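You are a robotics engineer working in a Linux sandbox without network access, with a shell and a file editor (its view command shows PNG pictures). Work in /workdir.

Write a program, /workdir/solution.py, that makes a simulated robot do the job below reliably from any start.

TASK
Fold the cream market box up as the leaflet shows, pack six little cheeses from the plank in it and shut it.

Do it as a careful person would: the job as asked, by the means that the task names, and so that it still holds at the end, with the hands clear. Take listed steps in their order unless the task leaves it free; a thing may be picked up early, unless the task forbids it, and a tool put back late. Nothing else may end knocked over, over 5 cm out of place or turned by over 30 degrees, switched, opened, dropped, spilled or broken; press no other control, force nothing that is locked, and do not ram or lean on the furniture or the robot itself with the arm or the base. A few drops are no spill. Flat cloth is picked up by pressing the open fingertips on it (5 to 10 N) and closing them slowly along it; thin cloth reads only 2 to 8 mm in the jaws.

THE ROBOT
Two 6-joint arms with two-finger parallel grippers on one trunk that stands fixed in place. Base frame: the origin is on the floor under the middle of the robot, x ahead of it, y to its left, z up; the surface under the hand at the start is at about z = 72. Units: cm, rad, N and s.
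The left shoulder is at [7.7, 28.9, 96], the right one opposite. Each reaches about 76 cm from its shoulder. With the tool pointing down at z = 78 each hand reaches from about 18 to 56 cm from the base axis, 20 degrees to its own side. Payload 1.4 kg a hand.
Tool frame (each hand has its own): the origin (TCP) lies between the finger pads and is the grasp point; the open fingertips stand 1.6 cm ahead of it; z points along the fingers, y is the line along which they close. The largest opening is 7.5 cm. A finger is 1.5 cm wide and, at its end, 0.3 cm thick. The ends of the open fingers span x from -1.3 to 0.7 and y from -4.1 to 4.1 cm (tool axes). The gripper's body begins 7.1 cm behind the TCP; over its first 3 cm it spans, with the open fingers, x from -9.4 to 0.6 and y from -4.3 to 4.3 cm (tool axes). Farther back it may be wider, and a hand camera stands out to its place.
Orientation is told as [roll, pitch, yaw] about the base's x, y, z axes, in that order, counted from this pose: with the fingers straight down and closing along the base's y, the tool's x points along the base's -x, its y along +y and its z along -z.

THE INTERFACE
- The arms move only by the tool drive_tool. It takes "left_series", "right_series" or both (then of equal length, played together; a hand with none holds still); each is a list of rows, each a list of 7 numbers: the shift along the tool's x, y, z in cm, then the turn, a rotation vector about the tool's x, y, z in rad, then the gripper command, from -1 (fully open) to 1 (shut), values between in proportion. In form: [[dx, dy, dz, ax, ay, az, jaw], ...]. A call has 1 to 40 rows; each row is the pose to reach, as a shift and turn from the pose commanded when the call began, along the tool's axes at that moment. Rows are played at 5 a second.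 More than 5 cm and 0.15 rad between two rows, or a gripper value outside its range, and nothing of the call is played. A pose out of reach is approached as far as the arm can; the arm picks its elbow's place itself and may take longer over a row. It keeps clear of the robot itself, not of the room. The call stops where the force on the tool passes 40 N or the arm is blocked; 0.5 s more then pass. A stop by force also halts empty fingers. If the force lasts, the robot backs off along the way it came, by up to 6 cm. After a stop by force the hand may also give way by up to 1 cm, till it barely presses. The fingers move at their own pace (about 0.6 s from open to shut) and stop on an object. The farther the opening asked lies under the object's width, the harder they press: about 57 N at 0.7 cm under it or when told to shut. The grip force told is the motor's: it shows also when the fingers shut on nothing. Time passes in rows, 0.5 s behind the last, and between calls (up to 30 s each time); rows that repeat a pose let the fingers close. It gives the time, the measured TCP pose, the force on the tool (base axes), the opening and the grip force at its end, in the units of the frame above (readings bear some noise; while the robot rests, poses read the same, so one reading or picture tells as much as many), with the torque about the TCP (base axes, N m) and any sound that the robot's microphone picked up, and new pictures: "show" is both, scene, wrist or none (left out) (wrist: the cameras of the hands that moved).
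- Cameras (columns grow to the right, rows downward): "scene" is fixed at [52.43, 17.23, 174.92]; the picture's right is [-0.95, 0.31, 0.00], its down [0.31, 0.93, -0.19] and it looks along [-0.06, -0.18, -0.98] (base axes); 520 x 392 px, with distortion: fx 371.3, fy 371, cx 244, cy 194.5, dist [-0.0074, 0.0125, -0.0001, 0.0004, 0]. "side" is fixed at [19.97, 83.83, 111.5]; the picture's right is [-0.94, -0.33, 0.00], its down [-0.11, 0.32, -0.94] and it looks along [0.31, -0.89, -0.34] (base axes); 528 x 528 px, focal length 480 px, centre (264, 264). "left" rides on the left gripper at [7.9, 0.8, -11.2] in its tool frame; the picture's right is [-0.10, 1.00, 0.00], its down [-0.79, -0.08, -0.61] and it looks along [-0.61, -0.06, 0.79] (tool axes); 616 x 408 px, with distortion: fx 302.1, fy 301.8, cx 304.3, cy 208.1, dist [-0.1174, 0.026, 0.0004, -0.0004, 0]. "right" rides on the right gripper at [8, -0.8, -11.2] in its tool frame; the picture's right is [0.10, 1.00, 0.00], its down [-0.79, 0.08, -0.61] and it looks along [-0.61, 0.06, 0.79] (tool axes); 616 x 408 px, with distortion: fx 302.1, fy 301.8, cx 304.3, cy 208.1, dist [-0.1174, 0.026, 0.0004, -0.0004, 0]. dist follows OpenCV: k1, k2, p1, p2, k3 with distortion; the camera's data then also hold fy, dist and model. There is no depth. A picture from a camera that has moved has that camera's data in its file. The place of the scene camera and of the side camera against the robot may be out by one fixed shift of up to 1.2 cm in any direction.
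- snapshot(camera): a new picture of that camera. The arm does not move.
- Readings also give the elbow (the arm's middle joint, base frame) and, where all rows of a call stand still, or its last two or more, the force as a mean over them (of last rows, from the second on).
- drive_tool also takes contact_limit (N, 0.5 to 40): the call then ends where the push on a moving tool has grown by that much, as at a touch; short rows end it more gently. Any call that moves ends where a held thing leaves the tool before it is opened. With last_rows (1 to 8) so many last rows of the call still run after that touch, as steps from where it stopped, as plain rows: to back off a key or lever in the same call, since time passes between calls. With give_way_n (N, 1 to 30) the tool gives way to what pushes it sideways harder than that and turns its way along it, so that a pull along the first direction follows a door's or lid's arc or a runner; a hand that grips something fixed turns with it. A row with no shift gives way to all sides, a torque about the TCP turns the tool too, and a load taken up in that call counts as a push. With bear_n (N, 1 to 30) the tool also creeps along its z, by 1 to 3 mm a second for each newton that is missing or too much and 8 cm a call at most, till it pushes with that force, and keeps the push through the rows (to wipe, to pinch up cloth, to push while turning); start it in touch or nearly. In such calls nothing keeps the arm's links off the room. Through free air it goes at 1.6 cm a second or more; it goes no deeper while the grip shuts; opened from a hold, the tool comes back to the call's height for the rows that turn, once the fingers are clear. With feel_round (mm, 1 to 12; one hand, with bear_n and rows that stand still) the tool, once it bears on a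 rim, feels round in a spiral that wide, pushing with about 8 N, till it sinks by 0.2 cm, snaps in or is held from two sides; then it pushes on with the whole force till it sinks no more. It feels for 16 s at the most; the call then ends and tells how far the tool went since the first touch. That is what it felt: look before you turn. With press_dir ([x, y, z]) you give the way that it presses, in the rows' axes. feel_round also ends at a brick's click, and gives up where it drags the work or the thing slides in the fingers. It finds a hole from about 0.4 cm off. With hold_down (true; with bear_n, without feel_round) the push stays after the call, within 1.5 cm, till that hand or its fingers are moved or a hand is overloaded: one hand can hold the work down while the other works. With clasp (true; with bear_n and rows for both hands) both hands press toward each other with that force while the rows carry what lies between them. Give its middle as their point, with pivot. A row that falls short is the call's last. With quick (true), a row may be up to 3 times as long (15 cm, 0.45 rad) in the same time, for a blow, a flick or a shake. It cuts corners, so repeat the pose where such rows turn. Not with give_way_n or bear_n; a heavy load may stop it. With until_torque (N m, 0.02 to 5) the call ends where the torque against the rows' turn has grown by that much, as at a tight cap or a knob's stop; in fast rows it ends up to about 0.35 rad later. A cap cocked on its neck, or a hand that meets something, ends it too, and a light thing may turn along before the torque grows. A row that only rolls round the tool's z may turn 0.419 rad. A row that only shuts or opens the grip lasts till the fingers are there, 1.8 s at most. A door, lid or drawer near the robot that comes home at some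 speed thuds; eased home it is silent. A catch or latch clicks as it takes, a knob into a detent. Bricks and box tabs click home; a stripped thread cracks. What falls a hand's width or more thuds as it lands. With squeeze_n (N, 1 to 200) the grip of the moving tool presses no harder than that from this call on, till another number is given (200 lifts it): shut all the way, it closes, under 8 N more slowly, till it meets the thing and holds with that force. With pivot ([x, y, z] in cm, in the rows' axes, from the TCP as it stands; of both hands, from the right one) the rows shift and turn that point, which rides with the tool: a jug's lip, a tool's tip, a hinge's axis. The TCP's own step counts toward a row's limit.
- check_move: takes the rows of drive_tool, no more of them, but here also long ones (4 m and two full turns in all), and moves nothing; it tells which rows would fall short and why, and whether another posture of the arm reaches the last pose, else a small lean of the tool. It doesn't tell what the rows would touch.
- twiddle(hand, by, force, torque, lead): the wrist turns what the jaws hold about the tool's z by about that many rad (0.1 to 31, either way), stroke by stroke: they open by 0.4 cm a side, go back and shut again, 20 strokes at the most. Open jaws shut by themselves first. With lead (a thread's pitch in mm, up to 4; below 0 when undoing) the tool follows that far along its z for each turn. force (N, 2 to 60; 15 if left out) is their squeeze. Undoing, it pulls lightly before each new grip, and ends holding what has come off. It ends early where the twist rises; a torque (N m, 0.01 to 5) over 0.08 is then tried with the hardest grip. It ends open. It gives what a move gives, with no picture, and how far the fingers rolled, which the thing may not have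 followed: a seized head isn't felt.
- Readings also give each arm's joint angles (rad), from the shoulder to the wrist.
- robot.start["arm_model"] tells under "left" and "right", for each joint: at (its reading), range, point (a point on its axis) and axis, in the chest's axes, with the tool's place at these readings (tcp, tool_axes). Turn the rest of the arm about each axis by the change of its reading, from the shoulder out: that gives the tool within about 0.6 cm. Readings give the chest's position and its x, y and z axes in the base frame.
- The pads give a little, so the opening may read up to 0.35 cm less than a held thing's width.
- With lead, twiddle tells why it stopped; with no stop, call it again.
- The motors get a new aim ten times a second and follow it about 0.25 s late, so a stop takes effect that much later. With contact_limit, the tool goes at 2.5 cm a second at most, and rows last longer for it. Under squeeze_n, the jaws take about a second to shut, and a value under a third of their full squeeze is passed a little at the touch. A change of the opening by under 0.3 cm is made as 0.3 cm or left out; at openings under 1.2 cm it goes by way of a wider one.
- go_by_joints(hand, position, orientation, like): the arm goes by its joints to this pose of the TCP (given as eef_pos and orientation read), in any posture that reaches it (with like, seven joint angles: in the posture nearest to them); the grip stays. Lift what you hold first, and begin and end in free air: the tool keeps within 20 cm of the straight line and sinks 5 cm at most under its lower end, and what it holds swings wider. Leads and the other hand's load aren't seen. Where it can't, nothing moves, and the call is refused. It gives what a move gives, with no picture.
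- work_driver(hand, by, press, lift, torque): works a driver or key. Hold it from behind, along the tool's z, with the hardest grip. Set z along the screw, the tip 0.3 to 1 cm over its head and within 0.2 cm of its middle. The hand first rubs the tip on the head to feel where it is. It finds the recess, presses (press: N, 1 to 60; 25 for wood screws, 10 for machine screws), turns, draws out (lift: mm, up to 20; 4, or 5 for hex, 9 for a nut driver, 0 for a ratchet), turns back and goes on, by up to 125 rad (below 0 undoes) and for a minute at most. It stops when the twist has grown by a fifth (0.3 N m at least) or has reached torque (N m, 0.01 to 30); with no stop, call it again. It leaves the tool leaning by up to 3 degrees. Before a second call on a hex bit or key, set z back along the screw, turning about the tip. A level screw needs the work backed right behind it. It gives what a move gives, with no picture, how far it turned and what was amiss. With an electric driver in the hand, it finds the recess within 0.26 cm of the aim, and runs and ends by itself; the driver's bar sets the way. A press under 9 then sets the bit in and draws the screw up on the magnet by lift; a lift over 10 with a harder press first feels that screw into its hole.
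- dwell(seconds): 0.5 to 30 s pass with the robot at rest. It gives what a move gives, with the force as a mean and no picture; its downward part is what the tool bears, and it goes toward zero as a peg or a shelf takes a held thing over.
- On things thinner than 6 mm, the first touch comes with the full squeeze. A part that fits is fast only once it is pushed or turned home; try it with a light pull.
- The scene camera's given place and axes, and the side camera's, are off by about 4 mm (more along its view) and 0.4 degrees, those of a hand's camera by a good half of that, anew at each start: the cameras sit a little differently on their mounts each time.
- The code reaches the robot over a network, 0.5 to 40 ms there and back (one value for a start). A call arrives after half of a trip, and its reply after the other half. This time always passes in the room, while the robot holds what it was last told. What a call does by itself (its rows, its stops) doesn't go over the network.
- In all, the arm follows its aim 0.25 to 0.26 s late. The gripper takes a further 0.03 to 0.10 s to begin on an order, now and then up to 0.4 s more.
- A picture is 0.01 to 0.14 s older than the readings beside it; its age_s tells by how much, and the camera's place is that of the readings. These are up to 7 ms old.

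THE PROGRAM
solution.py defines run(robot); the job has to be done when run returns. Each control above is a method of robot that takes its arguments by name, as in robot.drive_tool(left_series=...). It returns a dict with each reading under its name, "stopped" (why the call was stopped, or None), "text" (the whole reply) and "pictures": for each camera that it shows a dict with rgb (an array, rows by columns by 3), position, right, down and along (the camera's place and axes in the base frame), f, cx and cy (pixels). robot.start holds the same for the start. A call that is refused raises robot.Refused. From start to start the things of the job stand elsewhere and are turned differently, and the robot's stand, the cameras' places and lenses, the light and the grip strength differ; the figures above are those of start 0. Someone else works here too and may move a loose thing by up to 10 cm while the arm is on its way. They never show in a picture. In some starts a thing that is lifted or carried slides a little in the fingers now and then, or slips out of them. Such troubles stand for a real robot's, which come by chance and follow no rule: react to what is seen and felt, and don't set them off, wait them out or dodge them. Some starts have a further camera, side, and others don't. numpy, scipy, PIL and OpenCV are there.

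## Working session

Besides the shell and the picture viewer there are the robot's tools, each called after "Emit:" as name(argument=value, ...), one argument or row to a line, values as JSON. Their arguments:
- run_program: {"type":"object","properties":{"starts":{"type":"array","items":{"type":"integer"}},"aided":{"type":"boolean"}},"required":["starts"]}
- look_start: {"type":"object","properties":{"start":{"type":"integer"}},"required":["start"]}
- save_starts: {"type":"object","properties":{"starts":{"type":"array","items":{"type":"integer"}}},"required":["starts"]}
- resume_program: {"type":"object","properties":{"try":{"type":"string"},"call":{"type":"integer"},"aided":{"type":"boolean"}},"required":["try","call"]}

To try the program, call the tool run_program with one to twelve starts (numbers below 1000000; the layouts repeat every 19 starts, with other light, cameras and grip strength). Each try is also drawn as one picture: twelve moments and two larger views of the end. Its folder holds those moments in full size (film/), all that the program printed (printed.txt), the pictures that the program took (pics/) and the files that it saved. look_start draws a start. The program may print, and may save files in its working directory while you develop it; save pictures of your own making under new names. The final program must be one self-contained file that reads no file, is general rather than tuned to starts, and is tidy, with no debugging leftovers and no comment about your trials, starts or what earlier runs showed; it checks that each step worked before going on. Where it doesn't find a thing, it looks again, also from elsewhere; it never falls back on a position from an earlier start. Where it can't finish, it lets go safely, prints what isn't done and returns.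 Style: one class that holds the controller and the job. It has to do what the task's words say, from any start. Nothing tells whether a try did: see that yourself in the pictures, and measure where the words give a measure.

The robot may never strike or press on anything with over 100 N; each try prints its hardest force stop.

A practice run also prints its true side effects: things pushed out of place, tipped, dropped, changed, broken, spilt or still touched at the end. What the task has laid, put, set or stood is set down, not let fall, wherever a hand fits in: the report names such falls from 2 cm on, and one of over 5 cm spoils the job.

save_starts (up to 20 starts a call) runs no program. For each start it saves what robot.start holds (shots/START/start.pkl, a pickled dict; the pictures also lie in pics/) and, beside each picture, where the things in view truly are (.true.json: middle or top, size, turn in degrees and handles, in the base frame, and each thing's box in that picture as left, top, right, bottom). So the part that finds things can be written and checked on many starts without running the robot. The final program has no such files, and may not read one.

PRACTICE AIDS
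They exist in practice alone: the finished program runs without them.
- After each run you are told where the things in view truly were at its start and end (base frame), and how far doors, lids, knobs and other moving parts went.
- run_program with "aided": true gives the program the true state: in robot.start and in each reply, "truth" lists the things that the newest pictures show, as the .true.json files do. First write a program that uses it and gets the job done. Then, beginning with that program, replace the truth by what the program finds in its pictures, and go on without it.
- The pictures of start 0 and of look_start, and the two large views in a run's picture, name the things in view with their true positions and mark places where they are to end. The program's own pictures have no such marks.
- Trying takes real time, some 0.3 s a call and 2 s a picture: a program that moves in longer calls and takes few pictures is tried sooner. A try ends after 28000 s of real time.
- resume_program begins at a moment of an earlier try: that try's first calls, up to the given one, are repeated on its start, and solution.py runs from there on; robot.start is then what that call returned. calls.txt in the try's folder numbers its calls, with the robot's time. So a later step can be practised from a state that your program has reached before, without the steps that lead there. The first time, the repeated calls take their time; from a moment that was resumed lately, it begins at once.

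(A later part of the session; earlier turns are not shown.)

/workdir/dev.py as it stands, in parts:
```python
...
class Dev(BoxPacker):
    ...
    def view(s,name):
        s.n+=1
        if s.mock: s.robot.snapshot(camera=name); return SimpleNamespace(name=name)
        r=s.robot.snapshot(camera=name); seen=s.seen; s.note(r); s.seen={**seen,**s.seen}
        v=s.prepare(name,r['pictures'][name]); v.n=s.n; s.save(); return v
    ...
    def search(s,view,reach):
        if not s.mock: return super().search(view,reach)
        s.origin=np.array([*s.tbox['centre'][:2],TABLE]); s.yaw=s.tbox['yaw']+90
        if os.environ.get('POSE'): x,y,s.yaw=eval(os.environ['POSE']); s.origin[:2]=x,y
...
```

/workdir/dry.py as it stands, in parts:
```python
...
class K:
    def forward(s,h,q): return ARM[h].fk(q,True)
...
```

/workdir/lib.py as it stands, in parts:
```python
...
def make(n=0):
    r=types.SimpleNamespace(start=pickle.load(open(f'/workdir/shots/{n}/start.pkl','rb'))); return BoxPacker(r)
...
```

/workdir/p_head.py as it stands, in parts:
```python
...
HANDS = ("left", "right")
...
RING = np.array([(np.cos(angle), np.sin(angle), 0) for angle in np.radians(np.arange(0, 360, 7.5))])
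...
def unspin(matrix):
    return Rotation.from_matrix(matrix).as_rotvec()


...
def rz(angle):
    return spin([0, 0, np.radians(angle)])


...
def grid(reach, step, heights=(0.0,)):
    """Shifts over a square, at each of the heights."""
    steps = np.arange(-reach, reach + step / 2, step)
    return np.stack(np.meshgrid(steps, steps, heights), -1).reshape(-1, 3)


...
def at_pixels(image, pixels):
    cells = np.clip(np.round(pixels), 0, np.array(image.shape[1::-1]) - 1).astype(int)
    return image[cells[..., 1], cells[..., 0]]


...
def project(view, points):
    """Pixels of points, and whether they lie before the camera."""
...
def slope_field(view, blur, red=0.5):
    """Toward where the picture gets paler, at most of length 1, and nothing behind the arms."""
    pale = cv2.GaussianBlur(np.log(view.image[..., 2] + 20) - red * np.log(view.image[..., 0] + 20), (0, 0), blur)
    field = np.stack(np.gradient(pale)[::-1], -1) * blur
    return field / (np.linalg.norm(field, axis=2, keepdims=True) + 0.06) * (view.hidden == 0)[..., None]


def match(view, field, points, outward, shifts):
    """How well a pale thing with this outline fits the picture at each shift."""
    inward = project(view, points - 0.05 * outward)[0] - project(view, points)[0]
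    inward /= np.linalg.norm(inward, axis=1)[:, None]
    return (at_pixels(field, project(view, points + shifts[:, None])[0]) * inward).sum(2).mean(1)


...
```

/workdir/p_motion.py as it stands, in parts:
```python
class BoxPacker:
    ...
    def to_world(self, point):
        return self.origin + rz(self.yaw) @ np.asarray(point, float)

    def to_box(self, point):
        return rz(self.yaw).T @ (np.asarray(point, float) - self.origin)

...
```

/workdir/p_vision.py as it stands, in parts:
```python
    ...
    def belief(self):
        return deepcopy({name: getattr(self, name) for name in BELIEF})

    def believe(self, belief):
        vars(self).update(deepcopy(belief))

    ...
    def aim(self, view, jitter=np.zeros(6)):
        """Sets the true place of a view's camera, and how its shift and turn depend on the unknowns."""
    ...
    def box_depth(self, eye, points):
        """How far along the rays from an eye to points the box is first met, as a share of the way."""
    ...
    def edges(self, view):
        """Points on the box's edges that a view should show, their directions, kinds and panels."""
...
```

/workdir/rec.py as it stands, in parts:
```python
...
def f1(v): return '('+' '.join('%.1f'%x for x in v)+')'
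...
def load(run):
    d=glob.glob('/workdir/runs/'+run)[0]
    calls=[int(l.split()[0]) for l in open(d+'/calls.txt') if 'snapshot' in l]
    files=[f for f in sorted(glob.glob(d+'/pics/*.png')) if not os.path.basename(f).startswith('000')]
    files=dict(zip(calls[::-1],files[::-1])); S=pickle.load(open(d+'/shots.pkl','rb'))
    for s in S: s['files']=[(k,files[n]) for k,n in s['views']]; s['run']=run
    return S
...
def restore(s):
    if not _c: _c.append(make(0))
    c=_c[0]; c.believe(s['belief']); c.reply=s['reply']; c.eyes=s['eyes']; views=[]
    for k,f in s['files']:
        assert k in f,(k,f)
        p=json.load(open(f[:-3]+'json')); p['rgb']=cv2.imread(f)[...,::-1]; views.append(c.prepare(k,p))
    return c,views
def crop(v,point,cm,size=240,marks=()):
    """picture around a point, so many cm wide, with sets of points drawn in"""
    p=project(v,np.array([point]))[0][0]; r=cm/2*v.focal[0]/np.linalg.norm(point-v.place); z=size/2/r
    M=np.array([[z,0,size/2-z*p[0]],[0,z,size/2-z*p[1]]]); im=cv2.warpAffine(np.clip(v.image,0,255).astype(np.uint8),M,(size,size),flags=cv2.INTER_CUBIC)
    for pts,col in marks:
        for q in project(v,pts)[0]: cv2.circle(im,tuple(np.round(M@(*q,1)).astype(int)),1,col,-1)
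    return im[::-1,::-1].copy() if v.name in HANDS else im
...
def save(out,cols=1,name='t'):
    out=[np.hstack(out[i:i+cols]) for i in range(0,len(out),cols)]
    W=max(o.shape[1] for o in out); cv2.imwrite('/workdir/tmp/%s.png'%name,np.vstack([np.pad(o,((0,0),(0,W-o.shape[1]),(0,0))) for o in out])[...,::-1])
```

```bash
cd /workdir && grep -v "^[0-9]* body" runs/066_start1/log.txt | cut -c1-330; tail -9 runs/066_start1/log.txt | cut -c1-200; grep anchor runs/066_start13/log.txt | cut -c1-120
cat > tmp/servo.py <<'E'
exec(open('/workdir/rec.py').read())
c=make(0)
for d in sorted(glob.glob('/workdir/runs/066_*')):
    data,c.arms=pickle.load(open(d+'/servo.pkl','rb'))
    for h in HANDS:
        rows=[]
        for hh,q0,q,(p,R),(pc,Rc) in data:
            if hh!=h: continue
            at,now,pts,ax=c.forward(h,q); J=np.vstack([np.cross(ax,p-pts).T,ax.T])
            e=np.linalg.solve(J,np.r_[p-pc,unspin(R@Rc.T)])
            g=(np.cross(p-12*R[:,2]-pts,[0,0,-.01])*ax).sum(1)
            rows.append((e,q-e-q0,g,J))
        E,V,G,J=(np.array([r[i] for r in rows]) for i in range(4)); out=[];res=np.zeros_like(E)
        for j in range(6):
            A=np.c_[np.tanh(V[:,j]/.01),G[:,j]] if j in(1,2,3,4) else np.c_[np.tanh(V[:,j]/.01),np.ones(len(E))]
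            x=np.linalg.lstsq(A,E[:,j],rcond=None)[0]; res[:,j]=E[:,j]-A@x; out.append('%5.1f %5.1f|%3.1f'%(1e3*x[0],1e3*x[1],1e3*res[:,j].std()))
        X=np.einsum('nij,nj->ni',J[:,:3],E)
        print(d[-3:],h[0],len(E),'  '.join(out),' %.2f>%.2f'%tuple(np.sqrt((np.einsum('nij,nj->ni',J[:,:3],X)**2).sum(1).mean()) for X in(E,res)),X.mean(0))
E
python3 tmp/servo.py
```

```text
anchor left dt 0.8 moved [0. 0. 0.] miss [0. 0. 0.] [0. 0. 0.] None ight_joint angles: [0.454, 0.129, 0.0, 1.557, 1.442, 1.573, 0.454] | right_elbow: [10.8, -27.6, 122.2] | chest position: [-0.01, 0.0, 96.01] | chest axes: [[1.0, 0.0, 0.0], [0.0, 1.0, 0.0], [0.0, 0.0, 1.0]]
anchor right dt 0.7 moved [0. 0. 0.] miss [0. 0. 0.] [0. 0. 0.] None 
3 park+1 l(-6.9 27.0 21.7) d(0.1 0 -0.3) F(1 -1 -1) r(-7.1 -56.9 22.4) d(-0.1 0.1 0.4) F(0 0 0) 
anchor left dt 0.7 moved [-0.01  0.03 -0.07] miss [-0.11 -0.09 -0.39] [ 0.33  0.72 -0.01] None ght_joint angles: [-0.33, 0.36, 0.0, 1.482, 1.307, 1.58, -0.328] | right_elbow: [16.68, -33.7, 120.69] | chest position: [-0.01, 0.0, 96.01] | chest axes: [[1.0, 0.0, 0.0], [0.0, 1.0, 0.0], [0.0, 0.0, 1.0]]
49 park+1 l(-6.7 26.9 21.7) d(0.3 -0.1 -0.3) F(0 0 -1) 
anchor right dt 0.7 moved [-0.04 -0.12  0.03] miss [-0.21  0.07  0.04] [-0.16  0.38 -0.05] None 
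95 park+1 r(-6.9 -57.0 22.0) d(0.1 0 0) F(-1 0 0) 
anchor right dt 0.7 moved [0.01 0.01 0.  ] miss [ 0.22 -0.35  0.99] [-0.65 -0.02 -0.11] None 
[1.0, -0.1, 8.1]
anchor right dt 0.7 moved [-0.07  0.03  0.14] miss [-0.07  0.03  0.14] [-0.11  0.29  0.  ] None 
[0.6, 0.0, 0.5]
anchor right dt 0.7 moved [ 0.05 -0.1  -0.03] miss [-0.07  0.   -0.2 ] [ 0.04  0.07 -0.11] None 
END real 194 robot 217 08:59:45
97 body+23 r(-10.8 -55.1 0.3) d(0.2 -0.1 0.3) F(0 0 1) 
98 body+24 r(-11.0 -55.0 -0.2) d(0 0 -0.2) F(1 -1 9) 
anchor right dt 0.7 moved [0.01 0.01 0.  ] miss [ 0.22 -0.35  0.99] [-0.65 -0.02 -0.11] None 
[1.0, -0.1, 8.1]
anchor right dt 0.7 moved [-0.07  0.03  0.14] miss [-0.07  0.03  0.14] [-0.11  0.29  0.  ] None 
[0.6, 0.0, 0.5]
101 body+28 r(-11.1 -54.9 7.8) d(-0.1 0.1 -0.2) F(0 0 0) 
anchor right dt 0.7 moved [ 0.05 -0.1  -0.03] miss [-0.07  0.   -0.2 ] [ 0.04  0.07 -0.11] None 
END real 194 robot 217 08:59:45
anchor left dt 0.8 moved [0. 0. 0.] miss [0. 0. 0.] [0. 0. 0.] None ht_joint angles: [0.506, 0.208, 0.0, 1.593, 1.335, 1
anchor right dt 0.7 moved [0. 0. 0.] miss [0. 0. 0.] [0. 0. 0.] None 
anchor left dt 0.7 moved [-0.1  -0.07  0.15] miss [-0.17  0.05 -0.26] [0.17 0.45 0.07] None _joint angles: [-0.332, 0.35
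anchor right dt 0.8 moved [ 0.02 -0.02  0.04] miss [-0.15  0.06  0.13] [-0.09  0.17 -0.09] None 
anchor right dt 0.7 moved [ 0.03  0.14 -0.06] miss [ 0.24 -0.25  1.02] [-0.88  0.15 -0.17] None 
anchor right dt 0.8 moved [-0.05 -0.04  0.1 ] miss [-0.05 -0.04  0.1 ] [ 0.    0.11 -0.11] None 
anchor right dt 0.7 moved [ 0.08 -0.04  0.05] miss [-0.13 -0.01 -0.23] [ 0.04  0.19 -0.23] None 
rt1 l 44  -2.5  -0.6|2.6   -6.4   5.8|5.0   -3.2  -9.0|8.4   -5.2 -21.5|7.0   -4.5 -13.8|2.8   -2.1  -0.8|2.7  0.31>0.20 [ 0.    0.01 -0.04]
rt1 r 44  -3.7   0.0|2.9   -7.1  -2.2|8.8   -5.0  10.4|18.0   -8.7 -10.0|25.9   -4.5   3.7|2.4   -4.6   0.0|3.0  0.52>0.45 [ 0.01  0.   -0.04]
t13 l 44  -2.2  -0.2|2.9   -6.8  -1.5|4.1   -2.2   3.8|7.4   -3.8  55.2|4.7   -4.3  -1.6|2.4   -3.1  -0.0|3.5  0.31>0.21 [-0.05  0.01 -0.03]
t13 r 44  -1.5  -0.0|2.5   -7.7  -4.9|8.1   -5.8  15.1|12.7   -3.5   0.5|8.1   -4.8  -6.4|2.2   -2.9  -0.6|3.4  0.31>0.20 [-0.09 -0.02 -0.04]
rt6 l 44  -2.6  -0.5|1.6   -7.4   2.7|4.3   -4.0   0.2|6.1   -4.5  55.6|4.4   -5.1  -8.9|2.5   -4.3  -1.0|3.1  0.30>0.16 [-0.01  0.01 -0.07]
rt6 r 44  -2.4   0.5|2.1   -7.3   1.8|6.1   -5.5  -2.1|10.2   -7.5   1.7|13.9   -3.9  35.3|2.3   -2.2  -0.2|3.0  0.37>0.25 [-0.01  0.02 -0.03]
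```

```bash
cd /workdir && for s in 6 9 17 16; do echo "--- $s"; sed -n '/== roll/,/== raise the back/p' runs/065_start$s/log.txt | cut -c1-170 | awk '/FAILED/{print;exit}{print}' | tail -n +5; done
```

```text
--- 6
154 roll_front+32 r(-17.6 -2.8 3.6) d(0.1 0.2 0.4) F(0 1 1) B(0.3 -0.2)+1  
155 roll_front+33 r(-7.0 -2.8 9.0) d(0.3 0.2 0.5) F(-2 -1 -1) B(0.6 -0.2)+1 IW=5 WT=5 LFE=89 FW=85 RFE=89 
156 roll_front+34 r(-2.3 -2.9 6.8) d(0 0.1 0.1) F(-3 -3 4) B(0.7 -0.2)+2 IW=14 WT=58 FW=91 RFE=98 LFE=93 
157 roll_front+36 r(-2.9 -2.7 4.3) d(-0.1 0.3 -0.3) F(0 1 4) B(0.4 -0.1)+1 WT=91 RFE=94 LFE=90 RS=89 
158 roll_front+42 r(-4.6 -2.7 2.5) d(-0.3 0.3 0.3) F(1 1 5) w2.94 B(0.2 -0.1)+0 IW=47 WT=97 RFE=91 
159 lock_tabs+8 r(-5.8 -2.7 1.4) d(-0.4 0.3 0.7) F(2 2 4) w3.57 B(0.3 0)+0 IW=50 
160 lock_tabs+9 r(-6.8 -2.7 1.3) d(0 0.3 0.6) F(1 2 3) w0.85 B(0.4 0)+1 IW=110 WT=70 
161 lock_tabs+13 r(-7.1 -3.0 3.2) d(-0.3 0 -0.6) F(0 1 -1) B(0.4 0)+0  
162 lock_tabs+14 r(-7.0 -2.9 3.4) d(-0.2 0.1 -0.4) F(0 0 0) w0.88 B(0.3 0)+0  
163 lock_tabs+15 r(-7.0 -2.9 3.1) d(-0.2 0.1 0.8) F(-2 -3 4) w0.90 B(0.3 0)+0 WT=80 IW=100  !!heard: click, click
164 lock_tabs+16 r(-6.9 -3.0 6.5) d(-0.1 0 -0.5) F(1 3 0) B(0.3 0)+0  
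165 lock_tabs+19 r(-8.0 -24.9 15.8) d(0 0.1 -0.2) F(-1 0 0) B(0.3 0)+0  
168   look lock_tabs+25 0.93/553 moved(0 0.1 0) B(0.3 -0.1)+0  
== raise the back wall t=349
--- 9
154 roll_front+32 r(-17.4 -2.8 3.8) d(0.1 0.2 0.3) F(0 0 1) B(0.8 -1.9)-2/2  
155 roll_front+33 r(-6.8 -3.1 8.9) d(0.5 -0.1 0.4) F(-4 -4 0) B(1.0 -1.9)-2 IW=4 WT=5 LFE=89 RFE=89 FW=85 RS=81 
156 roll_front+34 r(-2.1 -3.2 6.9) d(0.2 -0.2 0.2) F(0 2 4) B(1.5 -2.1)-1 WT=57 IW=14 RFE=98 FW=91 LFE=94 
157 roll_front+36 r(-3.1 -2.9 4.5) d(-0.2 0.1 0) F(-2 -1 6) B(0.9 -2.0)-3 WT=90 RFE=94 LFE=90 RS=89 
158 roll_front+42 r(-4.2 -2.8 2.3) d(0.1 0.2 0.1) F(0 0 5) B(0.8 -1.9)-4 IW=46 WT=97 
159 lock_tabs+8 r(-5.4 -2.8 1.7) d(0 0.2 1.0) F(-1 -2 4) B(0.8 -1.9)-4 RFE=90 IW=43 
160 lock_tabs+9 r(-6.4 -2.8 1.5) d(0.4 0.2 0.8) F(-3 0 4) w1.52 B(0.9 -1.8)-4 IW=94 WT=76 
FAILED roll the front wall in the right hand has no hold
--- 17
154 roll_front+32 r(-17.5 -2.9 3.6) d(0.2 0.1 0.3) F(-1 1 1) B(0 -0.2)+0  
155 roll_front+33 r(-6.8 -2.9 9.0) d(0.5 0.1 0.5) F(0 2 -1) B(0.2 -0.2)+0 IW=5 WT=5 LFE=89 RFE=89 FW=86 
156 roll_front+34 r(-2.0 -3.1 6.9) d(0.3 -0.1 0.2) F(-4 -2 4) B(0.9 -0.4)+2 IW=14 WT=55 FW=91 RFE=98 LFE=92 
157 roll_front+36 r(-3.0 -2.8 4.4) d(-0.1 0.2 -0.2) F(1 3 4) B(0.2 -0.2)+1 WT=91 RFE=94 RS=89 
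158 roll_front+42 r(-4.4 -2.6 2.8) d(-0.1 0.4 0.7) F(1 2 0) w2.99 B(0 0)-0 WT=97 IW=43 RFE=91 !!stopped in row 7 (right hand): the held thing left the tool; the commanded
159 lock_tabs+8 r(-5.5 -2.6 2.0) d(-0.1 0.4 1.3) F(-1 0 4) B(0 0)-0  
160 lock_tabs+9 r(-6.5 -2.6 1.8) d(0.3 0.4 1.1) F(-3 0 4) w1.36 B(0.1 0)-0 IW=99 WT=72 
FAILED roll the front wall in the right hand has no hold
--- 16
154 roll_front+32 r(-17.6 -2.8 3.7) d(0 0.2 0.4) F(0 1 1) B(1.0 -0.1)-0  
155 roll_front+33 r(-7.0 -3.0 9.0) d(0.3 0 0.5) F(-2 -2 0) B(1.2 -0.2)-0 IW=4 WT=5 LFE=89 RFE=89 FW=85 
156 roll_front+34 r(-2.1 -3.1 6.8) d(0.2 -0.1 0.2) F(2 3 4) B(1.9 -0.4)+2 WT=57 IW=14 FW=91 RFE=98 LFE=94 
157 roll_front+36 r(-3.1 -2.9 4.5) d(-0.2 0.1 0) F(1 3 5) B(1.2 -0.3)+0 WT=90 RFE=94 LFE=90 RS=89 
158 roll_front+42 r(-4.4 -2.8 2.5) d(-0.1 0.2 0.4) F(-1 -1 6) w2.99 B(1.0 -0.1)-1 IW=46 RFE=91 WT=97 
159 lock_tabs+8 r(-5.5 -2.8 1.8) d(-0.1 0.2 1.1) F(-2 -1 4) B(1.0 -0.1)-1  
160 lock_tabs+9 r(-6.7 -2.8 1.7) d(0.1 0.2 1.0) F(2 2 4) w0.85 B(1.2 0)-1 IW=110 WT=71 
161 lock_tabs+13 r(-7.0 -3.2 3.3) d(-0.2 -0.2 -0.5) F(1 1 -1) B(1.1 0)-1  
162 lock_tabs+14 r(-6.9 -3.2 3.4) d(-0.1 -0.2 -0.4) F(1 1 0) w0.85 B(1.0 0)-1  
163 lock_tabs+15 r(-6.9 -3.2 3.2) d(-0.1 -0.2 0.9) F(-3 -3 2) w0.85 B(1.1 0)-1  
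164 lock_tabs+13 r(-6.7 -2.9 3.3) d(0.1 0.1 -0.5) F(4 4 -1) B(1.0 0)-1 IW=95 
165 lock_tabs+14 r(-6.8 -3.0 3.4) d(0 0 -0.4) F(0 1 -1) w0.99 B(1.0 -0.1)-1 IW=108 
166 lock_tabs+15 r(-7.0 -3.0 3.0) d(-0.2 0 0.7) F(1 1 2) w0.88 B(1.1 -0.1)-1  !!stopped in row 15 (right hand): the arm was blocked; the commanded pose is now the measure
167 lock_tabs+13 r(-6.8 -3.1 2.2) d(0 -0.1 -1.6) F(0 1 -2) B(1.0 -0.1)-1 IW=95 WT=75 
168 lock_tabs+14 r(-6.9 -3.1 2.2) d(-0.1 -0.1 -1.6) F(0 1 -1) w1.33 B(1.0 -0.2)-1 IW=101 WT=72 
169 lock_tabs+15 r(-6.8 -3.2 1.2) d(0 -0.2 -1.1) F(2 2 0) w1.33 B(1.0 -0.2)-1  
170 lock_tabs+16 r(-7.0 -3.4 4.9) d(-0.2 -0.4 -2.1) F(-1 -1 -2) B(0.6 -0.2)-2/2 WT=61 IW=74 FW=85 
171 lock_tabs+18 r(-7.7 -3.5 6.1) d(-0.9 -0.5 -1.9) F(0 0 0) B(1.0 -0.2)-2 IW=64 RFE=84 WT=52 FW=51 LFE=86 RS=86 
172 lock_tabs+19 r(-8.4 -25.2 15.0) d(-0.4 -0.2 -1.0) F(1 0 0) B(1.0 -0.2)-2  
175   look lock_tabs+25 0.95/528 moved(-0.1 0 -0.8) B(1.1 -0.2)-1 LFE=86+4 LLW?0.3 
FAILED roll the front wall in the front wall stands at 52 degrees
```

```bash
cd /workdir && sed -n '/== pack/,/== shut/p' runs/065_start13/log.txt | cut -c1-170 | sed -n '28,78p'; grep -E "loose" runs/065_start17/log.txt | awk '!s[$0]++' | head -8
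```

```text
272 put_cheese+13 r(3.0 5.0 7.0) d(-0.7 -0.7 -2.0) F(-3 -3 0) B(0.2 0.1)-0  
273 pack+3 r(-5.1 -40.6 17.8) d(-0.4 -0.1 -0.2) F(-2 1 -1) B(0.2 0.1)-0  
274   look pack+4 0.98/300 moved(0 0.1 -0.1) B(0.2 0.1)-0 LLW=90-4 
  loose 4 true (3.1 -1.1 1.5) (2.8 4.4 1.5) (-1.7 -26.3 2.2) (15.5 -19.7 2.2) (14.6 -28.1 2.2) (6.4 -27.2 2.2)
275 take_cheese+12 r(15.0 -20.5 7.2) d(-0.7 -0.8 -0.8) F(-3 -1 1) B(0.2 0.1)-0  
  cheese 0.30 (53.4 -7.9 72.0) shift (0.9 1.6 -1.0) true(-1.1 -1.6 1.0)
278 take_cheese+16 r(16.4 -18.8 0.9) d(-0.3 -0.6 0.6) F(-2 0 4) B(0.2 0.1)-0  
279 take_cheese+17 r(16.6 -18.6 0.9) d(-0.1 -0.4 0.6) F(-1 -1 4) w4.95 B(0.2 0.1)-0  
280 take_cheese+21 r(15.8 -18.8 3.9) d(-0.9 -0.6 -1.6) F(-2 0 0) w4.95 B(0.2 0.1)-0  
281 put_cheese+7 r(3.1 -7.0 5.5) d(-0.6 -0.8 -1.3) F(2 1 -1) w4.95 B(-0.4 1.9)-1  
283   look put_cheese+8 0.86/523 moved(-0.6 1.5 -0.5) B(0.1 0.3)-0 WT=78+4 F?0.1 
284 put_cheese+9 r(3.1 -6.6 1.7) d(-0.6 -0.4 -0.8) F(0 1 -1) w4.98 B(0.1 -0.6)-0  
285 put_cheese+10 r(2.9 -5.7 1.4) d(-0.4 0 0.5) F(-2 -1 4) w5.01 B(0.1 -0.6)-0  
286 put_cheese+13 r(3.0 -6.2 7.4) d(-0.7 -0.5 -1.6) F(-2 -1 0) B(0.3 -0.7)+1  
287 pack+3 r(-3.9 -42.2 18.2) d(-0.1 0 0.2) F(-1 0 0) B(0.3 -0.7)+1  
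288   look pack+4 0.98/328 moved(0.2 -0.8 0.2) B(0.1 0.1)+0 LLW=90-4 
  loose 3 true (3.1 -1.2 1.5) (2.8 4.3 1.5) (2.9 -5.8 2.8)T96 (-1.3 -27.1 2.2) (15.1 -28.7 2.2) (6.9 -27.9 2.2)
289 take_cheese+12 r(-1.4 -27.9 7.9) d(-0.5 -0.6 -0.1) F(0 0 0) B(0.1 0.1)+0  
  cheese 0.36 (36.0 -16.8 73.0) shift (0 0.9 0) true(-0.2 -0.8 0)
292 take_cheese+16 r(-1.5 -27.0 1.1) d(-0.6 -0.6 -0.2) F(0 0 0) B(0.1 0.1)+0  
293 take_cheese+17 r(-1.6 -27.1 1.0) d(-0.6 -0.7 -0.3) F(-1 1 0) w4.98 B(0.1 0.1)+0  
294 take_cheese+21 r(-1.7 -27.0 5.8) d(-0.8 -0.7 -0.7) F(0 -1 -2) w4.98 B(0.1 0.1)+0  
295 put_cheese+7 r(-3.4 -0.8 5.7) d(-0.4 -0.8 -1.1) F(-1 -1 0) w4.98 B(0.1 0.1)+0  
297   look put_cheese+8 0.94/344 moved(0 -0.1 0.1) B(0.1 0.2)+0  
298 put_cheese+9 r(-3.6 -0.5 4.7) d(-0.6 -0.5 1.8) F(-3 -5 12) w4.98 B(0.1 0.2)+0  
299 put_cheese+10 r(-3.5 -0.5 4.4) d(-1.0 -0.5 3.1) F(-2 -7 18) w5.01 B(0.1 0.2)+0 WT=84 IW=95 
300 put_cheese+13 r(-3.5 -0.6 7.5) d(-0.5 -0.6 -1.5) F(0 -1 -1) B(-0.1 0.3)-1  
301 pack+3 r(-4.4 -41.5 18.1) d(-0.2 -0.3 0.1) F(-2 -1 -1) B(-0.1 0.3)-1  
302   look pack+4 0.98/296 moved(-0.2 0.1 -0.4) B(0.1 0.1)-0 LLW=90-4 
  loose 2 true (3.1 -1.1 1.5) (2.8 4.3 1.5) (2.9 -5.7 2.8)T96 (-3.4 -1.0 1.5) (7.1 -27.9 2.2) (15.3 -28.7 2.2)
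303 take_cheese+12 r(7.2 -28.8 7.8) d(-0.3 -0.6 -0.2) F(-1 0 1) B(0.1 0.1)-0  
  cheese 0.32 (44.4 -17.1 73.0) shift (0.1 0.9 0) true(-1.6 1.2 0)
306 take_cheese+16 r(7.2 -28.0 1.0) d(-0.5 -0.7 -0.3) F(0 1 0) B(0.1 0.1)-0  
307 take_cheese+17 r(7.2 -28.0 0.9) d(-0.4 -0.7 -0.4) F(-1 0 2) B(0.1 0.1)-0  
308 take_cheese+19 r(7.2 -28.0 7.1) d(-0.5 -0.7 -0.9) F(1 0 1) B(0.1 0.1)-0  
309 pack+3 r(-3.9 -41.5 17.8) d(-0.1 -0.2 -0.2) F(-1 0 0) B(0.1 0.1)-0  
310   look pack+4 0.98/319 moved(0 -0.1 0.1) B(0.1 0.2)-1 LLW=90-4 
  loose 2 true (3.1 -1.0 1.5) (2.8 4.4 1.5) (2.9 -5.6 2.8)T96 (-3.4 -0.9 1.5) (2.8 -19.8 2.2) (15.3 -28.7 2.2)
311 take_cheese+12 r(2.6 -20.5 7.4) d(-0.5 -0.7 -0.6) F(-2 0 0) B(0.1 0.2)-1  
  cheese 0.31 (39.4 -9.1 73.0) shift (0.1 0.9 0) true(-0.4 -0.9 0)
314 take_cheese+16 r(2.9 -19.5 1.0) d(-0.3 -0.6 -0.3) F(-1 0 2) B(0.1 0.2)-1  
315 take_cheese+17 r(2.9 -19.5 1.0) d(-0.3 -0.6 -0.3) F(0 0 1) w5.01 B(0.1 0.2)-1  
316 take_cheese+21 r(2.6 -19.7 5.4) d(-0.6 -0.7 -1.1) F(1 1 -2) w5.01 B(0.1 0.2)-1  
317 put_cheese+7 r(-3.4 5.5 5.5) d(-0.4 -0.7 -1.3) F(-4 -4 -1) w5.01 B(0.1 0.2)-1  
319   look put_cheese+8 0.89/309 moved(0 0 0) B(0.1 0.2)-0 WT=84-51 IW=95+8 IW?0.3 
320 put_cheese+9 r(-3.4 5.6 1.9) d(-0.4 -0.6 -1.0) F(3 2 0) w5.01 B(0.1 0.2)+1  
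321 put_cheese+10 r(-3.0 5.4 1.1) d(-0.5 -0.3 -0.2) F(-1 -1 3) w5.01 B(0 0.2)+1  
322 put_cheese+13 r(-3.6 4.9 7.2) d(-0.6 -0.8 -1.8) F(-1 -1 -1) B(-0.4 0.2)+1  
323 pack+3 r(-3.9 -41.6 18.0) d(-0.1 -0.3 0) F(0 0 -1) B(-0.4 0.2)+1  
324   look pack+4 0.90/309 moved(-0.4 0.1 1.0) B(0 0.1)-1 LLW=90-4 IW?0.4 
  loose 1 true (3.1 -1.2 1.5) (4.1 4.4 1.5) (2.9 -5.3 2.6)T140 (-3.4 -1.0 1.5) (-2.9 4.9 1.5) (15.2 -29.1 2.2)
  loose 6 true (5.9 -26.7 2.2) (15.7 -20.3 2.2) (-0.3 -16.6 2.2) (-2.2 -24.9 2.2) (13.9 -28.5 2.2) (7.8 -18.5 2.2)
  loose 6 true (6.0 -26.6 2.2) (15.8 -20.2 2.2) (-0.3 -16.6 2.2) (-2.1 -24.9 2.2) (13.9 -28.4 2.2) (7.8 -18.4 2.2)
  loose 6 true (5.9 -26.6 2.2) (15.7 -20.2 2.2) (-0.3 -16.6 2.2) (-2.2 -24.8 2.2) (13.9 -28.4 2.2) (7.8 -18.4 2.2)
  loose 6 true (6.0 -26.6 2.2) (15.8 -20.2 2.2) (-0.2 -16.6 2.2) (-2.0 -24.9 2.2) (14.0 -28.4 2.2) (7.9 -18.4 2.2)
  loose 6 true (5.9 -26.6 2.2) (15.7 -20.3 2.2) (-0.3 -16.6 2.2) (-2.2 -24.8 2.2) (13.8 -28.4 2.2) (7.7 -18.4 2.2)
  loose 6 true (6.1 -26.6 2.2) (15.9 -20.2 2.2) (-0.2 -16.6 2.2) (-2.0 -24.9 2.2) (14.1 -28.4 2.2) (7.9 -18.4 2.2)
  loose 6 true (5.9 -26.6 2.2) (15.7 -20.3 2.2) (-0.3 -16.6 2.2) (-2.2 -24.8 2.2) (13.9 -28.4 2.2) (7.8 -18.4 2.2)
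  loose 6 true (6.1 -26.6 2.2) (15.9 -20.2 2.2) (-0.2 -16.6 2.2) (-2.0 -24.8 2.2) (14.1 -28.4 2.2) (7.9 -18.4 2.2)
```

```bash
cd /workdir && sed -n '/== raise the back/,/FAILED/p' runs/065_start9/log.txt | cut -c1-200; sed -n '/== pack/,/== shut/p' runs/065_start6/log.txt | cut -c1-150 | grep -E "put_cheese\+(9|10)|loose [01]"
```

```text
== raise the back wall t=403
205 release+5 l(-4.6 9.4 10.0) d(-0.2 -0.2 -0.3) F(-4 1 0) B(-0.7 -1.9)+3  
206 approach+3 l(-1.9 10.6 10.3) d(-3.9 0.5 1.3) F(2 0 0) B(-0.7 -1.9)+3  
209   look approach+4 0.98/654 moved(-1.7 0 5.9) B(0.8 -2.0)-3  RFE?0.4 
210 take+7 l(-2.5 10.8 4.3) d(-4.5 1.2 2.2) F(-1 0 0) B(0.8 -2.0)-3  
211 pinch+1 l(-2.6 10.7 4.3) d(-4.6 1.1 2.2) F(-1 1 2) w0.20 B(0.8 -0.8)-4  
212 hold+5 l(-2.5 10.8 4.3) d(-4.5 1.1 2.2) F(0 -1 1) w0.20 B(0.9 -1.0)-4  
213 carry+5 l(-2.8 10.4 4.1) d(-4.8 0.7 2.1) F(-4 2 5) w0.20 B(0.9 -1.2)-3  
214 pitch+8 l(-14.1 9.8 9.5) d(-3.0 0.1 4.0) F(0 0 3) w0.20 B(-13.3 -1.0)-2/43 LBE=86 BW=42 
216 pitch+10 l(-1.6 10.0 5.3) d(-3.6 0.3 3.3) F(-4 1 11) w0.20 B(3.4 -1.8)-4/21 LBE=83 BW=17 
219   look raise_back+7 0.50/544 moved(0.2 0.5 -0.4) B(3.3 -2.3)-3/21 WT=80-4 BW=17+21 F?0.2 LBE?0.4 RBE?0.5 FW?0.1 BW?0.3 L?0.1 RLW?0.1 LF?0.3 slow 11
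== fold the right wing t=434
220 approach+3 r(-7.3 -5.8 8.3) d(-0.5 -0.8 -0.9) F(-2 0 0) B(3.4 -2.3)-3/21  
223   look approach+4 0.45/523 moved(0.5 -0.1 -0.1) B(2.9 -2.3)-3/21 WT=80-5 IW=99-5 FW=90+4 LBE=83-81 F?0.1 RS?0.2 RFE?0.4 RBE?0.4 FW?0.1 BW?0.4 L?0.1 RLW?0.2 LF?0.3 slow 10
FAILED fold the right wing the box is not seen
250 put_cheese+9 r(3.6 -0.1 2.8) d(-0.1 -0.1 0.3) F(0 0 0) w4.96 B(0.4 -0.1)+0  
251 put_cheese+10 r(3.3 -0.2 1.1) d(0 -0.2 0.2) F(-1 0 -1) w4.96 B(0.4 -0.1)+0  
264 put_cheese+9 r(3.6 6.1 2.7) d(-0.1 -0.1 0.2) F(1 0 0) w5.03 B(0.4 0)+0  
265 put_cheese+10 r(3.3 5.7 1.1) d(0 0 0.2) F(2 3 -1) w5.03 B(0.4 0)+0  
278 put_cheese+9 r(3.6 -6.3 2.7) d(-0.1 -0.1 0.2) F(-1 -1 2) w4.96 B(0.3 -0.2)+1  
279 put_cheese+10 r(3.3 -5.7 1.2) d(0 0 0.3) F(0 0 1) w4.96 B(0.6 -0.4)+3  
292 put_cheese+9 r(-3.1 -0.1 3.1) d(-0.1 -0.1 0.2) F(0 0 0) w4.97 B(0.3 -0.2)+0  
293 put_cheese+10 r(-2.7 -0.2 1.4) d(-0.2 -0.2 0.1) F(0 0 -1) w4.97 B(0.3 -0.2)+0  
306 put_cheese+9 r(-2.8 6.1 3.2) d(0.2 -0.1 0.3) F(2 1 0) w4.96 B(0.3 -0.4)+1  
307 put_cheese+10 r(-2.6 5.7 1.6) d(-0.1 0 0.3) F(-2 -1 0) w4.96 B(0.3 -0.4)+1  
  loose 1 true (3.8 -0.4 1.5) (3.7 5.5 1.5) (3.1 -5.7 1.5) (-2.5 -0.4 1.5) (-2.5 5.7 1.5) (15.1 -29.6 2.2)
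320 put_cheese+9 r(-3.0 -6.1 2.9) d(0 0.1 0) F(-1 -1 1) w4.96 B(0.3 -0.1)+1  
321 put_cheese+10 r(-2.6 -5.8 1.6) d(-0.1 -0.1 0.3) F(0 0 0) w4.96 B(0.3 -0.1)+1  
  loose 0 true (3.8 -0.4 1.5) (3.7 5.4 1.5) (3.8 -5.7 1.5) (-2.5 -0.4 1.5) (-2.5 5.6 1.5) (-2.3 -6.9 1.5)
```

```bash
cd /workdir && cat > tmp/a.py <<'E'
exec(open('/workdir/rec.py').read())
out=[]
for n,k in ((6,4),(13,4),(8,5)):
    S=load('065_start%d'%n); L=[i for i,s in enumerate(S) if s['kind']=='loose']
    i=L[min(k+1,len(L)-1)]; c,views=restore(S[i]); out.append(cv2.resize(crop(views[0],c.to_world((2,0,2)),30,340),(340,340)))
    s=[s for s in S[:i] if s['kind']=='look' and len(s['views'])==2][-1]; c,views=restore(s)
    out.append(cv2.resize(views[1].image.astype(np.uint8)[::-1,::-1],(513,340)))
save(out,2)
E
python3 tmp/a.py
```

```text
(no output)
```

View /workdir/tmp/t.png

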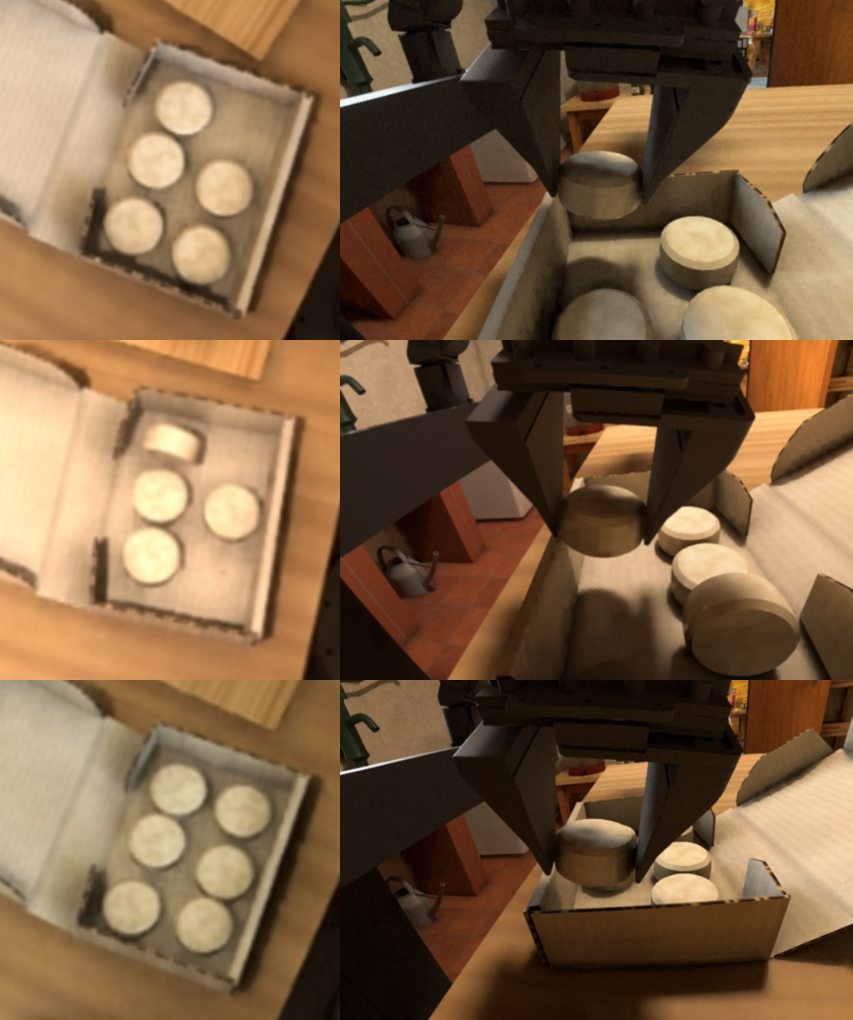

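```bash
cd /workdir && cat > tmp/a.py <<'E'
exec(open('/workdir/rec.py').read())
def m(view,foot,shifts,blur,red,rad,top):
    return match(view,slope_field(view,blur,red),foot+RING*rad+(0,0,top),RING,shifts)
shots=[]
for n in (1,2,3,6,8,10,11,13,17,18):
    seen=set()
    for s in load('065_start%d'%n):
        if s['kind']!='cheese': continue
        t=min((np.array(x['centre']) for x in s['cheeses']),key=lambda p:np.linalg.norm(p-s['foot']))-(0,0,1.2)
        key=tuple(np.round(t/3))
        if key in seen: continue
        seen.add(key); c,views=restore(s); t[:2]+=c.origin[:2]-s['box']['centre'][:2]
        shots.append((n,views[1],s['foot'],t))
print(len(shots))
for red,rad,top in ((0,2.4,2.2),(0.5,2.4,2.2),(0.3,2.3,2.3),(0.3,2.45,2.1),(0.3,2.2,2.4),(.3,2.5,2.0),(.3,2.35,2.15)):
    R=[]
    for n,v,foot,t in shots:
        r=[]
        for dz in (0,-1,1):
            f=foot+(0,0,dz)
            for sh,blur in((grid(2.4,.2),3.0),(grid(.3,.05),1.5)):
                q=m(v,f,sh,blur,red,rad,top); f=f+sh[q.argmax()]
            r.append((q.max(),*(f-t)[:2],np.linalg.norm((f-foot)[:2])))
        R.append((n,*r[0],r[1][0],r[1][3],r[2][0]))
    R=np.array(R); E=R[:,2:4].copy()
    for n in set(R[:,0]): E[R[:,0]==n]-=np.median(E[R[:,0]==n],0)
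    print(red,rad,top,'score',np.percentile(R[:,1],(0,10,50)),'lower',np.percentile(R[:,5]-R[:,1],(50,100)),'higher',np.percentile(R[:,7]-R[:,1],(50,100)),'mean',R[:,2:4].mean(0),'sd',R[:,2:4].std(0),'within',E.std(0),'gap',np.percentile(R[:,4],(50,90,100)),np.percentile(R[:,6],(0,10,50)))
E
time python3 tmp/a.py
```

```text
48
0 2.4 2.2 score [0.62 0.68 0.7 ] lower [-0.1   0.08] higher [-0.31 -0.18] mean [-0.59  1.12] sd [0.97 5.12] within [0.63 3.63] gap [0.62 1.14 1.44] [0.21 0.43 0.67]
0.5 2.4 2.2 score [0.58 0.63 0.66] lower [-0.11  0.07] higher [-0.27 -0.18] mean [-0.59  1.12] sd [0.97 5.12] within [0.63 3.63] gap [0.62 1.14 1.44] [0.21 0.4  0.67]
0.3 2.3 2.3 score [0.61 0.64 0.68] lower [-0.13 -0.1 ] higher [-0.1  -0.01] mean [-0.66  0.98] sd [0.97 5.12] within [0.63 3.63] gap [0.75 1.27 1.58] [0.11 0.5  0.78]
0.3 2.45 2.1 score [0.51 0.62 0.66] lower [-0.06  0.18] higher [-0.3  -0.21] mean [-0.54  1.22] sd [0.97 5.12] within [0.62 3.63] gap [0.51 1.04 1.35] [0.18 0.41 0.69]
0.3 2.2 2.4 score [0.52 0.55 0.58] lower [-0.08 -0.01] higher [0.09 0.15] mean [-0.76  0.96] sd [0.97 5.1 ] within [0.63 3.64] gap [0.84 1.41 1.72] [0.18 0.5  0.71]
0.3 2.5 2.0 score [0.44 0.58 0.64] lower [-0.01  0.26] higher [-0.28 -0.18] mean [-0.49  1.33] sd [0.97 5.11] within [0.63 3.63] gap [0.4  0.98 1.23] [0.14 0.49 0.72]
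0.3 2.35 2.15 score [0.63 0.65 0.69] lower [-0.15 -0.08] higher [-0.16 -0.05] mean [-0.59  1.13] sd [0.97 5.12] within [0.63 3.63] gap [0.62 1.14 1.44] [0.18 0.57 0.92]
real	0m19.803s
user	0m19.776s
sys	0m0.131s
```

```bash
cd /workdir && sed -i 's/^for red,rad,top in .*/for red,rad,top in ((.3,2.35,2.15),(.3,2.35,2.3),(.3,2.33,2.4)):/; s/^    R=np.array(R); E/    R=np.array(R); R=R[np.abs(R[:,3])<2]; E/' tmp/a.py && cat >> tmp/a.py <<'E'
for n in sorted(set(R[:,0])): print(int(n),*[f1(x) for x in R[R[:,0]==n][:,2:4]])
E
python3 tmp/a.py
cat > tmp/b.py <<'E'
exec(open('/workdir/rec.py').read())
for red,rad,blur in ((0,2.4,1.0),(0.3,2.4,1.0),(0.15,2.35,.8)):
  T=[];F=[];I=[];O=[];E=[]
  for n in (1,2,3,6,8,10,11,13,17,18):
    S=[s for s in load('065_start%d'%n) if s['kind']=='loose'][:8]
    for s in S:
        c,(v,)=restore(s); g=c.origin[:2]-s['box']['centre'][:2]
        if np.abs(g).max()>2: continue
        mid=np.array([42.,0,73]); sh=grid(33,.3); q=match(v,slope_field(v,blur,red),mid+RING*rad+(0,0,2.2),RING,sh)
        tr=[(np.array(x['centre'])+(*g,0),x['tilt']) for x in s['cheeses']]
        for k in range(9):
            p=mid+sh[q.argmax()]; sc=q.max(); q[np.linalg.norm(mid+sh-p,axis=1)<4.2]=0
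            t,tilt=min(tr,key=lambda t:np.linalg.norm((t[0]-p)[:2])); d=(p-t)[:2]
            if np.linalg.norm(d)<1.8:
                inside=np.abs(c.to_box(t)[:2]).max()<9
                (O if 10<tilt<170 else I if inside else T).append(sc)
                if inside and tilt<10: E.append(d)
            else: F.append(sc)
  print(red,rad,'loose',np.percentile(T,(0,5,50)),'in box',len(I),np.percentile(I,(0,5,50)),'tipped',np.sort(O),'false',np.percentile(F,(50,95,100)),'err',np.mean(E,0),np.std(E,0))
E
python3 tmp/b.py
```

```text
48
0.3 2.35 2.15 score [0.63 0.65 0.69] lower [-0.14 -0.08] higher [-0.15 -0.05] mean [-0.38 -0.36] sd [0.59 0.37] within [0.16 0.23] gap [0.51 1.12 1.44] [0.18 0.52 0.93]
0.3 2.35 2.3 score [0.64 0.65 0.68] lower [-0.14 -0.01] higher [-0.22 -0.12] mean [-0.43 -0.49] sd [0.59 0.36] within [0.17 0.22] gap [0.64 1.26 1.58] [0.29 0.43 0.78]
0.3 2.33 2.4 score [0.65 0.65 0.68] lower [-0.14 -0.02] higher [-0.23 -0.12] mean [-0.48 -0.57] sd [0.59 0.36] within [0.17 0.22] gap [0.74 1.34 1.68] [0.29 0.39 0.73]
1 (-0.7 -0.5) (-0.7 -0.6) (-0.9 -1.2) (-1.2 -0.9) (-1.3 -1.0) (-1.4 -1.2)
2 (-0.2 -0.5) (-0.2 -0.4)
3 (0.1 -0.5)
6 (-0.5 -0.4) (-0.5 -0.6) (-0.6 -0.5) (-0.6 -0.9) (-0.8 -0.7) (-0.7 -0.9)
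8 (0.2 -0.2) (0.1 -0.1) (0.3 0.1) (0.3 -0.6) (0.2 -0.3) (0.5 -0.1)
10 (-1.2 -0.4) (-1.2 -0.9) (-1.3 -1.4) (-1.6 -0.7) (-1.9 -1.1) (-1.8 -1.6)
11 (-0.1 -0.3) (-0.1 -0.2) (-0.1 -0.1) (-0.1 -0.5) (-0.2 -0.3) (-0.1 -0.2)
13 (-0.3 -0.4) (-0.3 -0.6) (-0.3 -0.6) (-0.4 -0.6) (-0.3 -0.5) (-0.6 -0.8)
17 (-0.1 -0.5) (-0.4 -0.4)
18 (0.2 -0.5) (0.2 -0.1)
0 2.4 loose [0.72 0.74 0.76] in box 116 [0.45 0.53 0.68] tipped [0.41 0.42 0.42 0.43 0.49] false [0.37 0.46 0.47] err [0.03 0.19] [0.18 0.17]
0.3 2.4 loose [0.69 0.71 0.73] in box 116 [0.42 0.47 0.61] tipped [0.38 0.38 0.39 0.4  0.43] false [0.34 0.42 0.44] err [0.01 0.18] [0.19 0.17]
0.15 2.35 loose [0.66 0.68 0.71] in box 116 [0.46 0.51 0.63] tipped [0.37 0.37 0.38 0.4  0.42] false [0.33 0.41 0.43] err [0.02 0.19] [0.18 0.18]
```

```bash
cd /workdir && cat > tmp/a.py <<'E'
exec(open('/workdir/rec.py').read())
rng=np.random.default_rng(0)
for n in (1,2,6,13):
    S=[s for s in load('065_start%d'%n) if s['kind']=='look'][11:]
    for s in S[::3]:
        c,views=restore(s); t=np.r_[s['box']['centre'][:2],s['box']['yaw']+90]; r=[]
        off=np.r_[c.origin[:2],c.yaw]-t; b=c.belief()
        for k in range(2):
            c.believe(b); a=rng.uniform(0,7); c.origin[:2]=t[:2]+10*np.array([np.cos(a),np.sin(a)]); c.yaw=t[2]+rng.uniform(-25,25)
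            c.search(views[0],20); r.append(np.r_[c.origin[:2],c.yaw]-t)
        bad=[f1(x) for x in r if np.abs(x[:2]).max()>2.3 or abs(x[2])>6]
        print(s['n'],('BAD',*bad,'hidden %.2f'%(at_pixels(views[0].hidden,project(views[0],np.array([*t[:2],73])+grid(9,1))[0]).mean())) if bad else '',end=' ')
    print()
E
time python3 tmp/a.py
```

```text
38  72  95  118  137  171  190  215  240 ('BAD', '(22.3 5.6 14.1)', '(-6.2 -23.0 -9.5)', 'hidden 0.66') 257  280  300  330 ('BAD', '(-11.0 -9.6 4.6)', '(-3.7 -27.0 5.0)', 'hidden 0.72') 
38  72  95  118  137  171  190  215  240 ('BAD', '(-10.8 -17.6 -6.3)', '(-11.1 -18.4 -5.4)', 'hidden 0.62') 257 ('BAD', '(-11.7 -4.4 11.5)', 'hidden 0.00') 276 ('BAD', '(-1.0 -8.5 21.2)', '(-1.2 -8.2 19.9)', 'hidden 0.13') 291  310  333  352  364 ('BAD', '(-4.9 -21.1 2.8)', '(-14.4 -24.8 9.6)', 'hidden 0.44') 379 ('BAD', '(-5.2 -21.0 2.3)', 'hidden 0.45') 
38  72  95  118  137  168  187  212  237 ('BAD', '(-4.5 -14.8 -7.4)', '(-22.7 9.0 58.1)', 'hidden 0.65') 254  277  296  319 ('BAD', '(-5.0 2.8 -8.3)', 'hidden 0.17') 335 ('BAD', '(-9.9 -5.0 -30.9)', '(-10.1 -19.1 -29.4)', 'hidden 0.08') 351  
38  72  95  118  137  171  190  215  231  255 ('BAD', '(-8.7 -4.2 13.6)', '(-0.3 -8.5 19.3)', 'hidden 0.37') 274  297  319  338 ('BAD', '(-18.0 -3.0 -0.5)', 'hidden 0.00') 355 ('BAD', '(-6.9 -1.8 0.4)', '(-7.2 -1.1 3.4)', 'hidden 0.03') 377 ('BAD', '(-9.4 -6.9 -21.8)', '(-9.4 -10.2 -21.9)', 'hidden 0.00') 
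real	2m27.223s
user	2m16.397s
sys	0m10.880s
```

```bash
cd /workdir && cat > tmp/a.py <<'E'
exec(open('/workdir/rec.py').read())
def search(self, view, reach, red, blur, mode):
    self.aim(view)
    origin, shifts, best = self.origin, grid(reach, 0.8), []
    hidden, view.hidden = view.hidden, np.zeros_like(view.hidden)
    points, across, bright, _ = self.edges(view)
    if mode: bright=np.isinf(self.box_depth(view.place,points+.5*across))
    view.hidden = hidden
    field, keep = slope_field(view, blur, red), np.flatnonzero(bright)[::max(1, bright.sum() // 100)]
    for turn in range(-36, 37, 4):
        scores = match(view, field, origin + (points[keep] - origin) @ rz(turn).T, across[keep] @ rz(turn).T, shifts)
        best.append((scores.max(), turn, *shifts[scores.argmax()]))
    q, turn, *shift = max(best)
    self.origin, self.yaw = origin + shift, self.yaw + turn
rng=np.random.default_rng(0); V=[(.5,1.8,1),(.9,1.8,1),(1.,2.5,1)]; bad=np.zeros(len(V)); N=0
for n in (1,2,6,13):
    S=[s for s in load('065_start%d'%n) if s['kind']=='look']
    for s in S[:1]+S[20:34:4]+S[34::3]:
        c,views=restore(s); t=np.r_[s['box']['centre'][:2],s['box']['yaw']+90]; b=c.belief(); a=rng.uniform(0,7); y=rng.uniform(-25,25); r=[]
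        for v in V:
            c.believe(b); c.origin[:2]=t[:2]+10*np.array([np.cos(a),np.sin(a)]); c.yaw=t[2]+y
            search(c,views[0],16,*v); x=np.r_[c.origin[:2],c.yaw]-t; r.append(np.abs(x[:2]).max()>2.5 or abs(x[2])>7)
        bad+=r; N+=1
        if any(r): print(n,s['n'],np.array(r,int),'hidden %.2f'%(at_pixels(views[0].hidden,project(views[0],np.array([*t[:2],73])+grid(9,1))[0]).mean()))
print(N,bad)
E
time python3 tmp/a.py
```

```text
2 324 [1 0 0] hidden 0.00
6 346 [1 0 0] hidden 0.32
13 269 [1 0 0] hidden 0.66
50 [3. 0. 0.]
real	1m20.602s
user	1m11.090s
sys	0m9.469s
```

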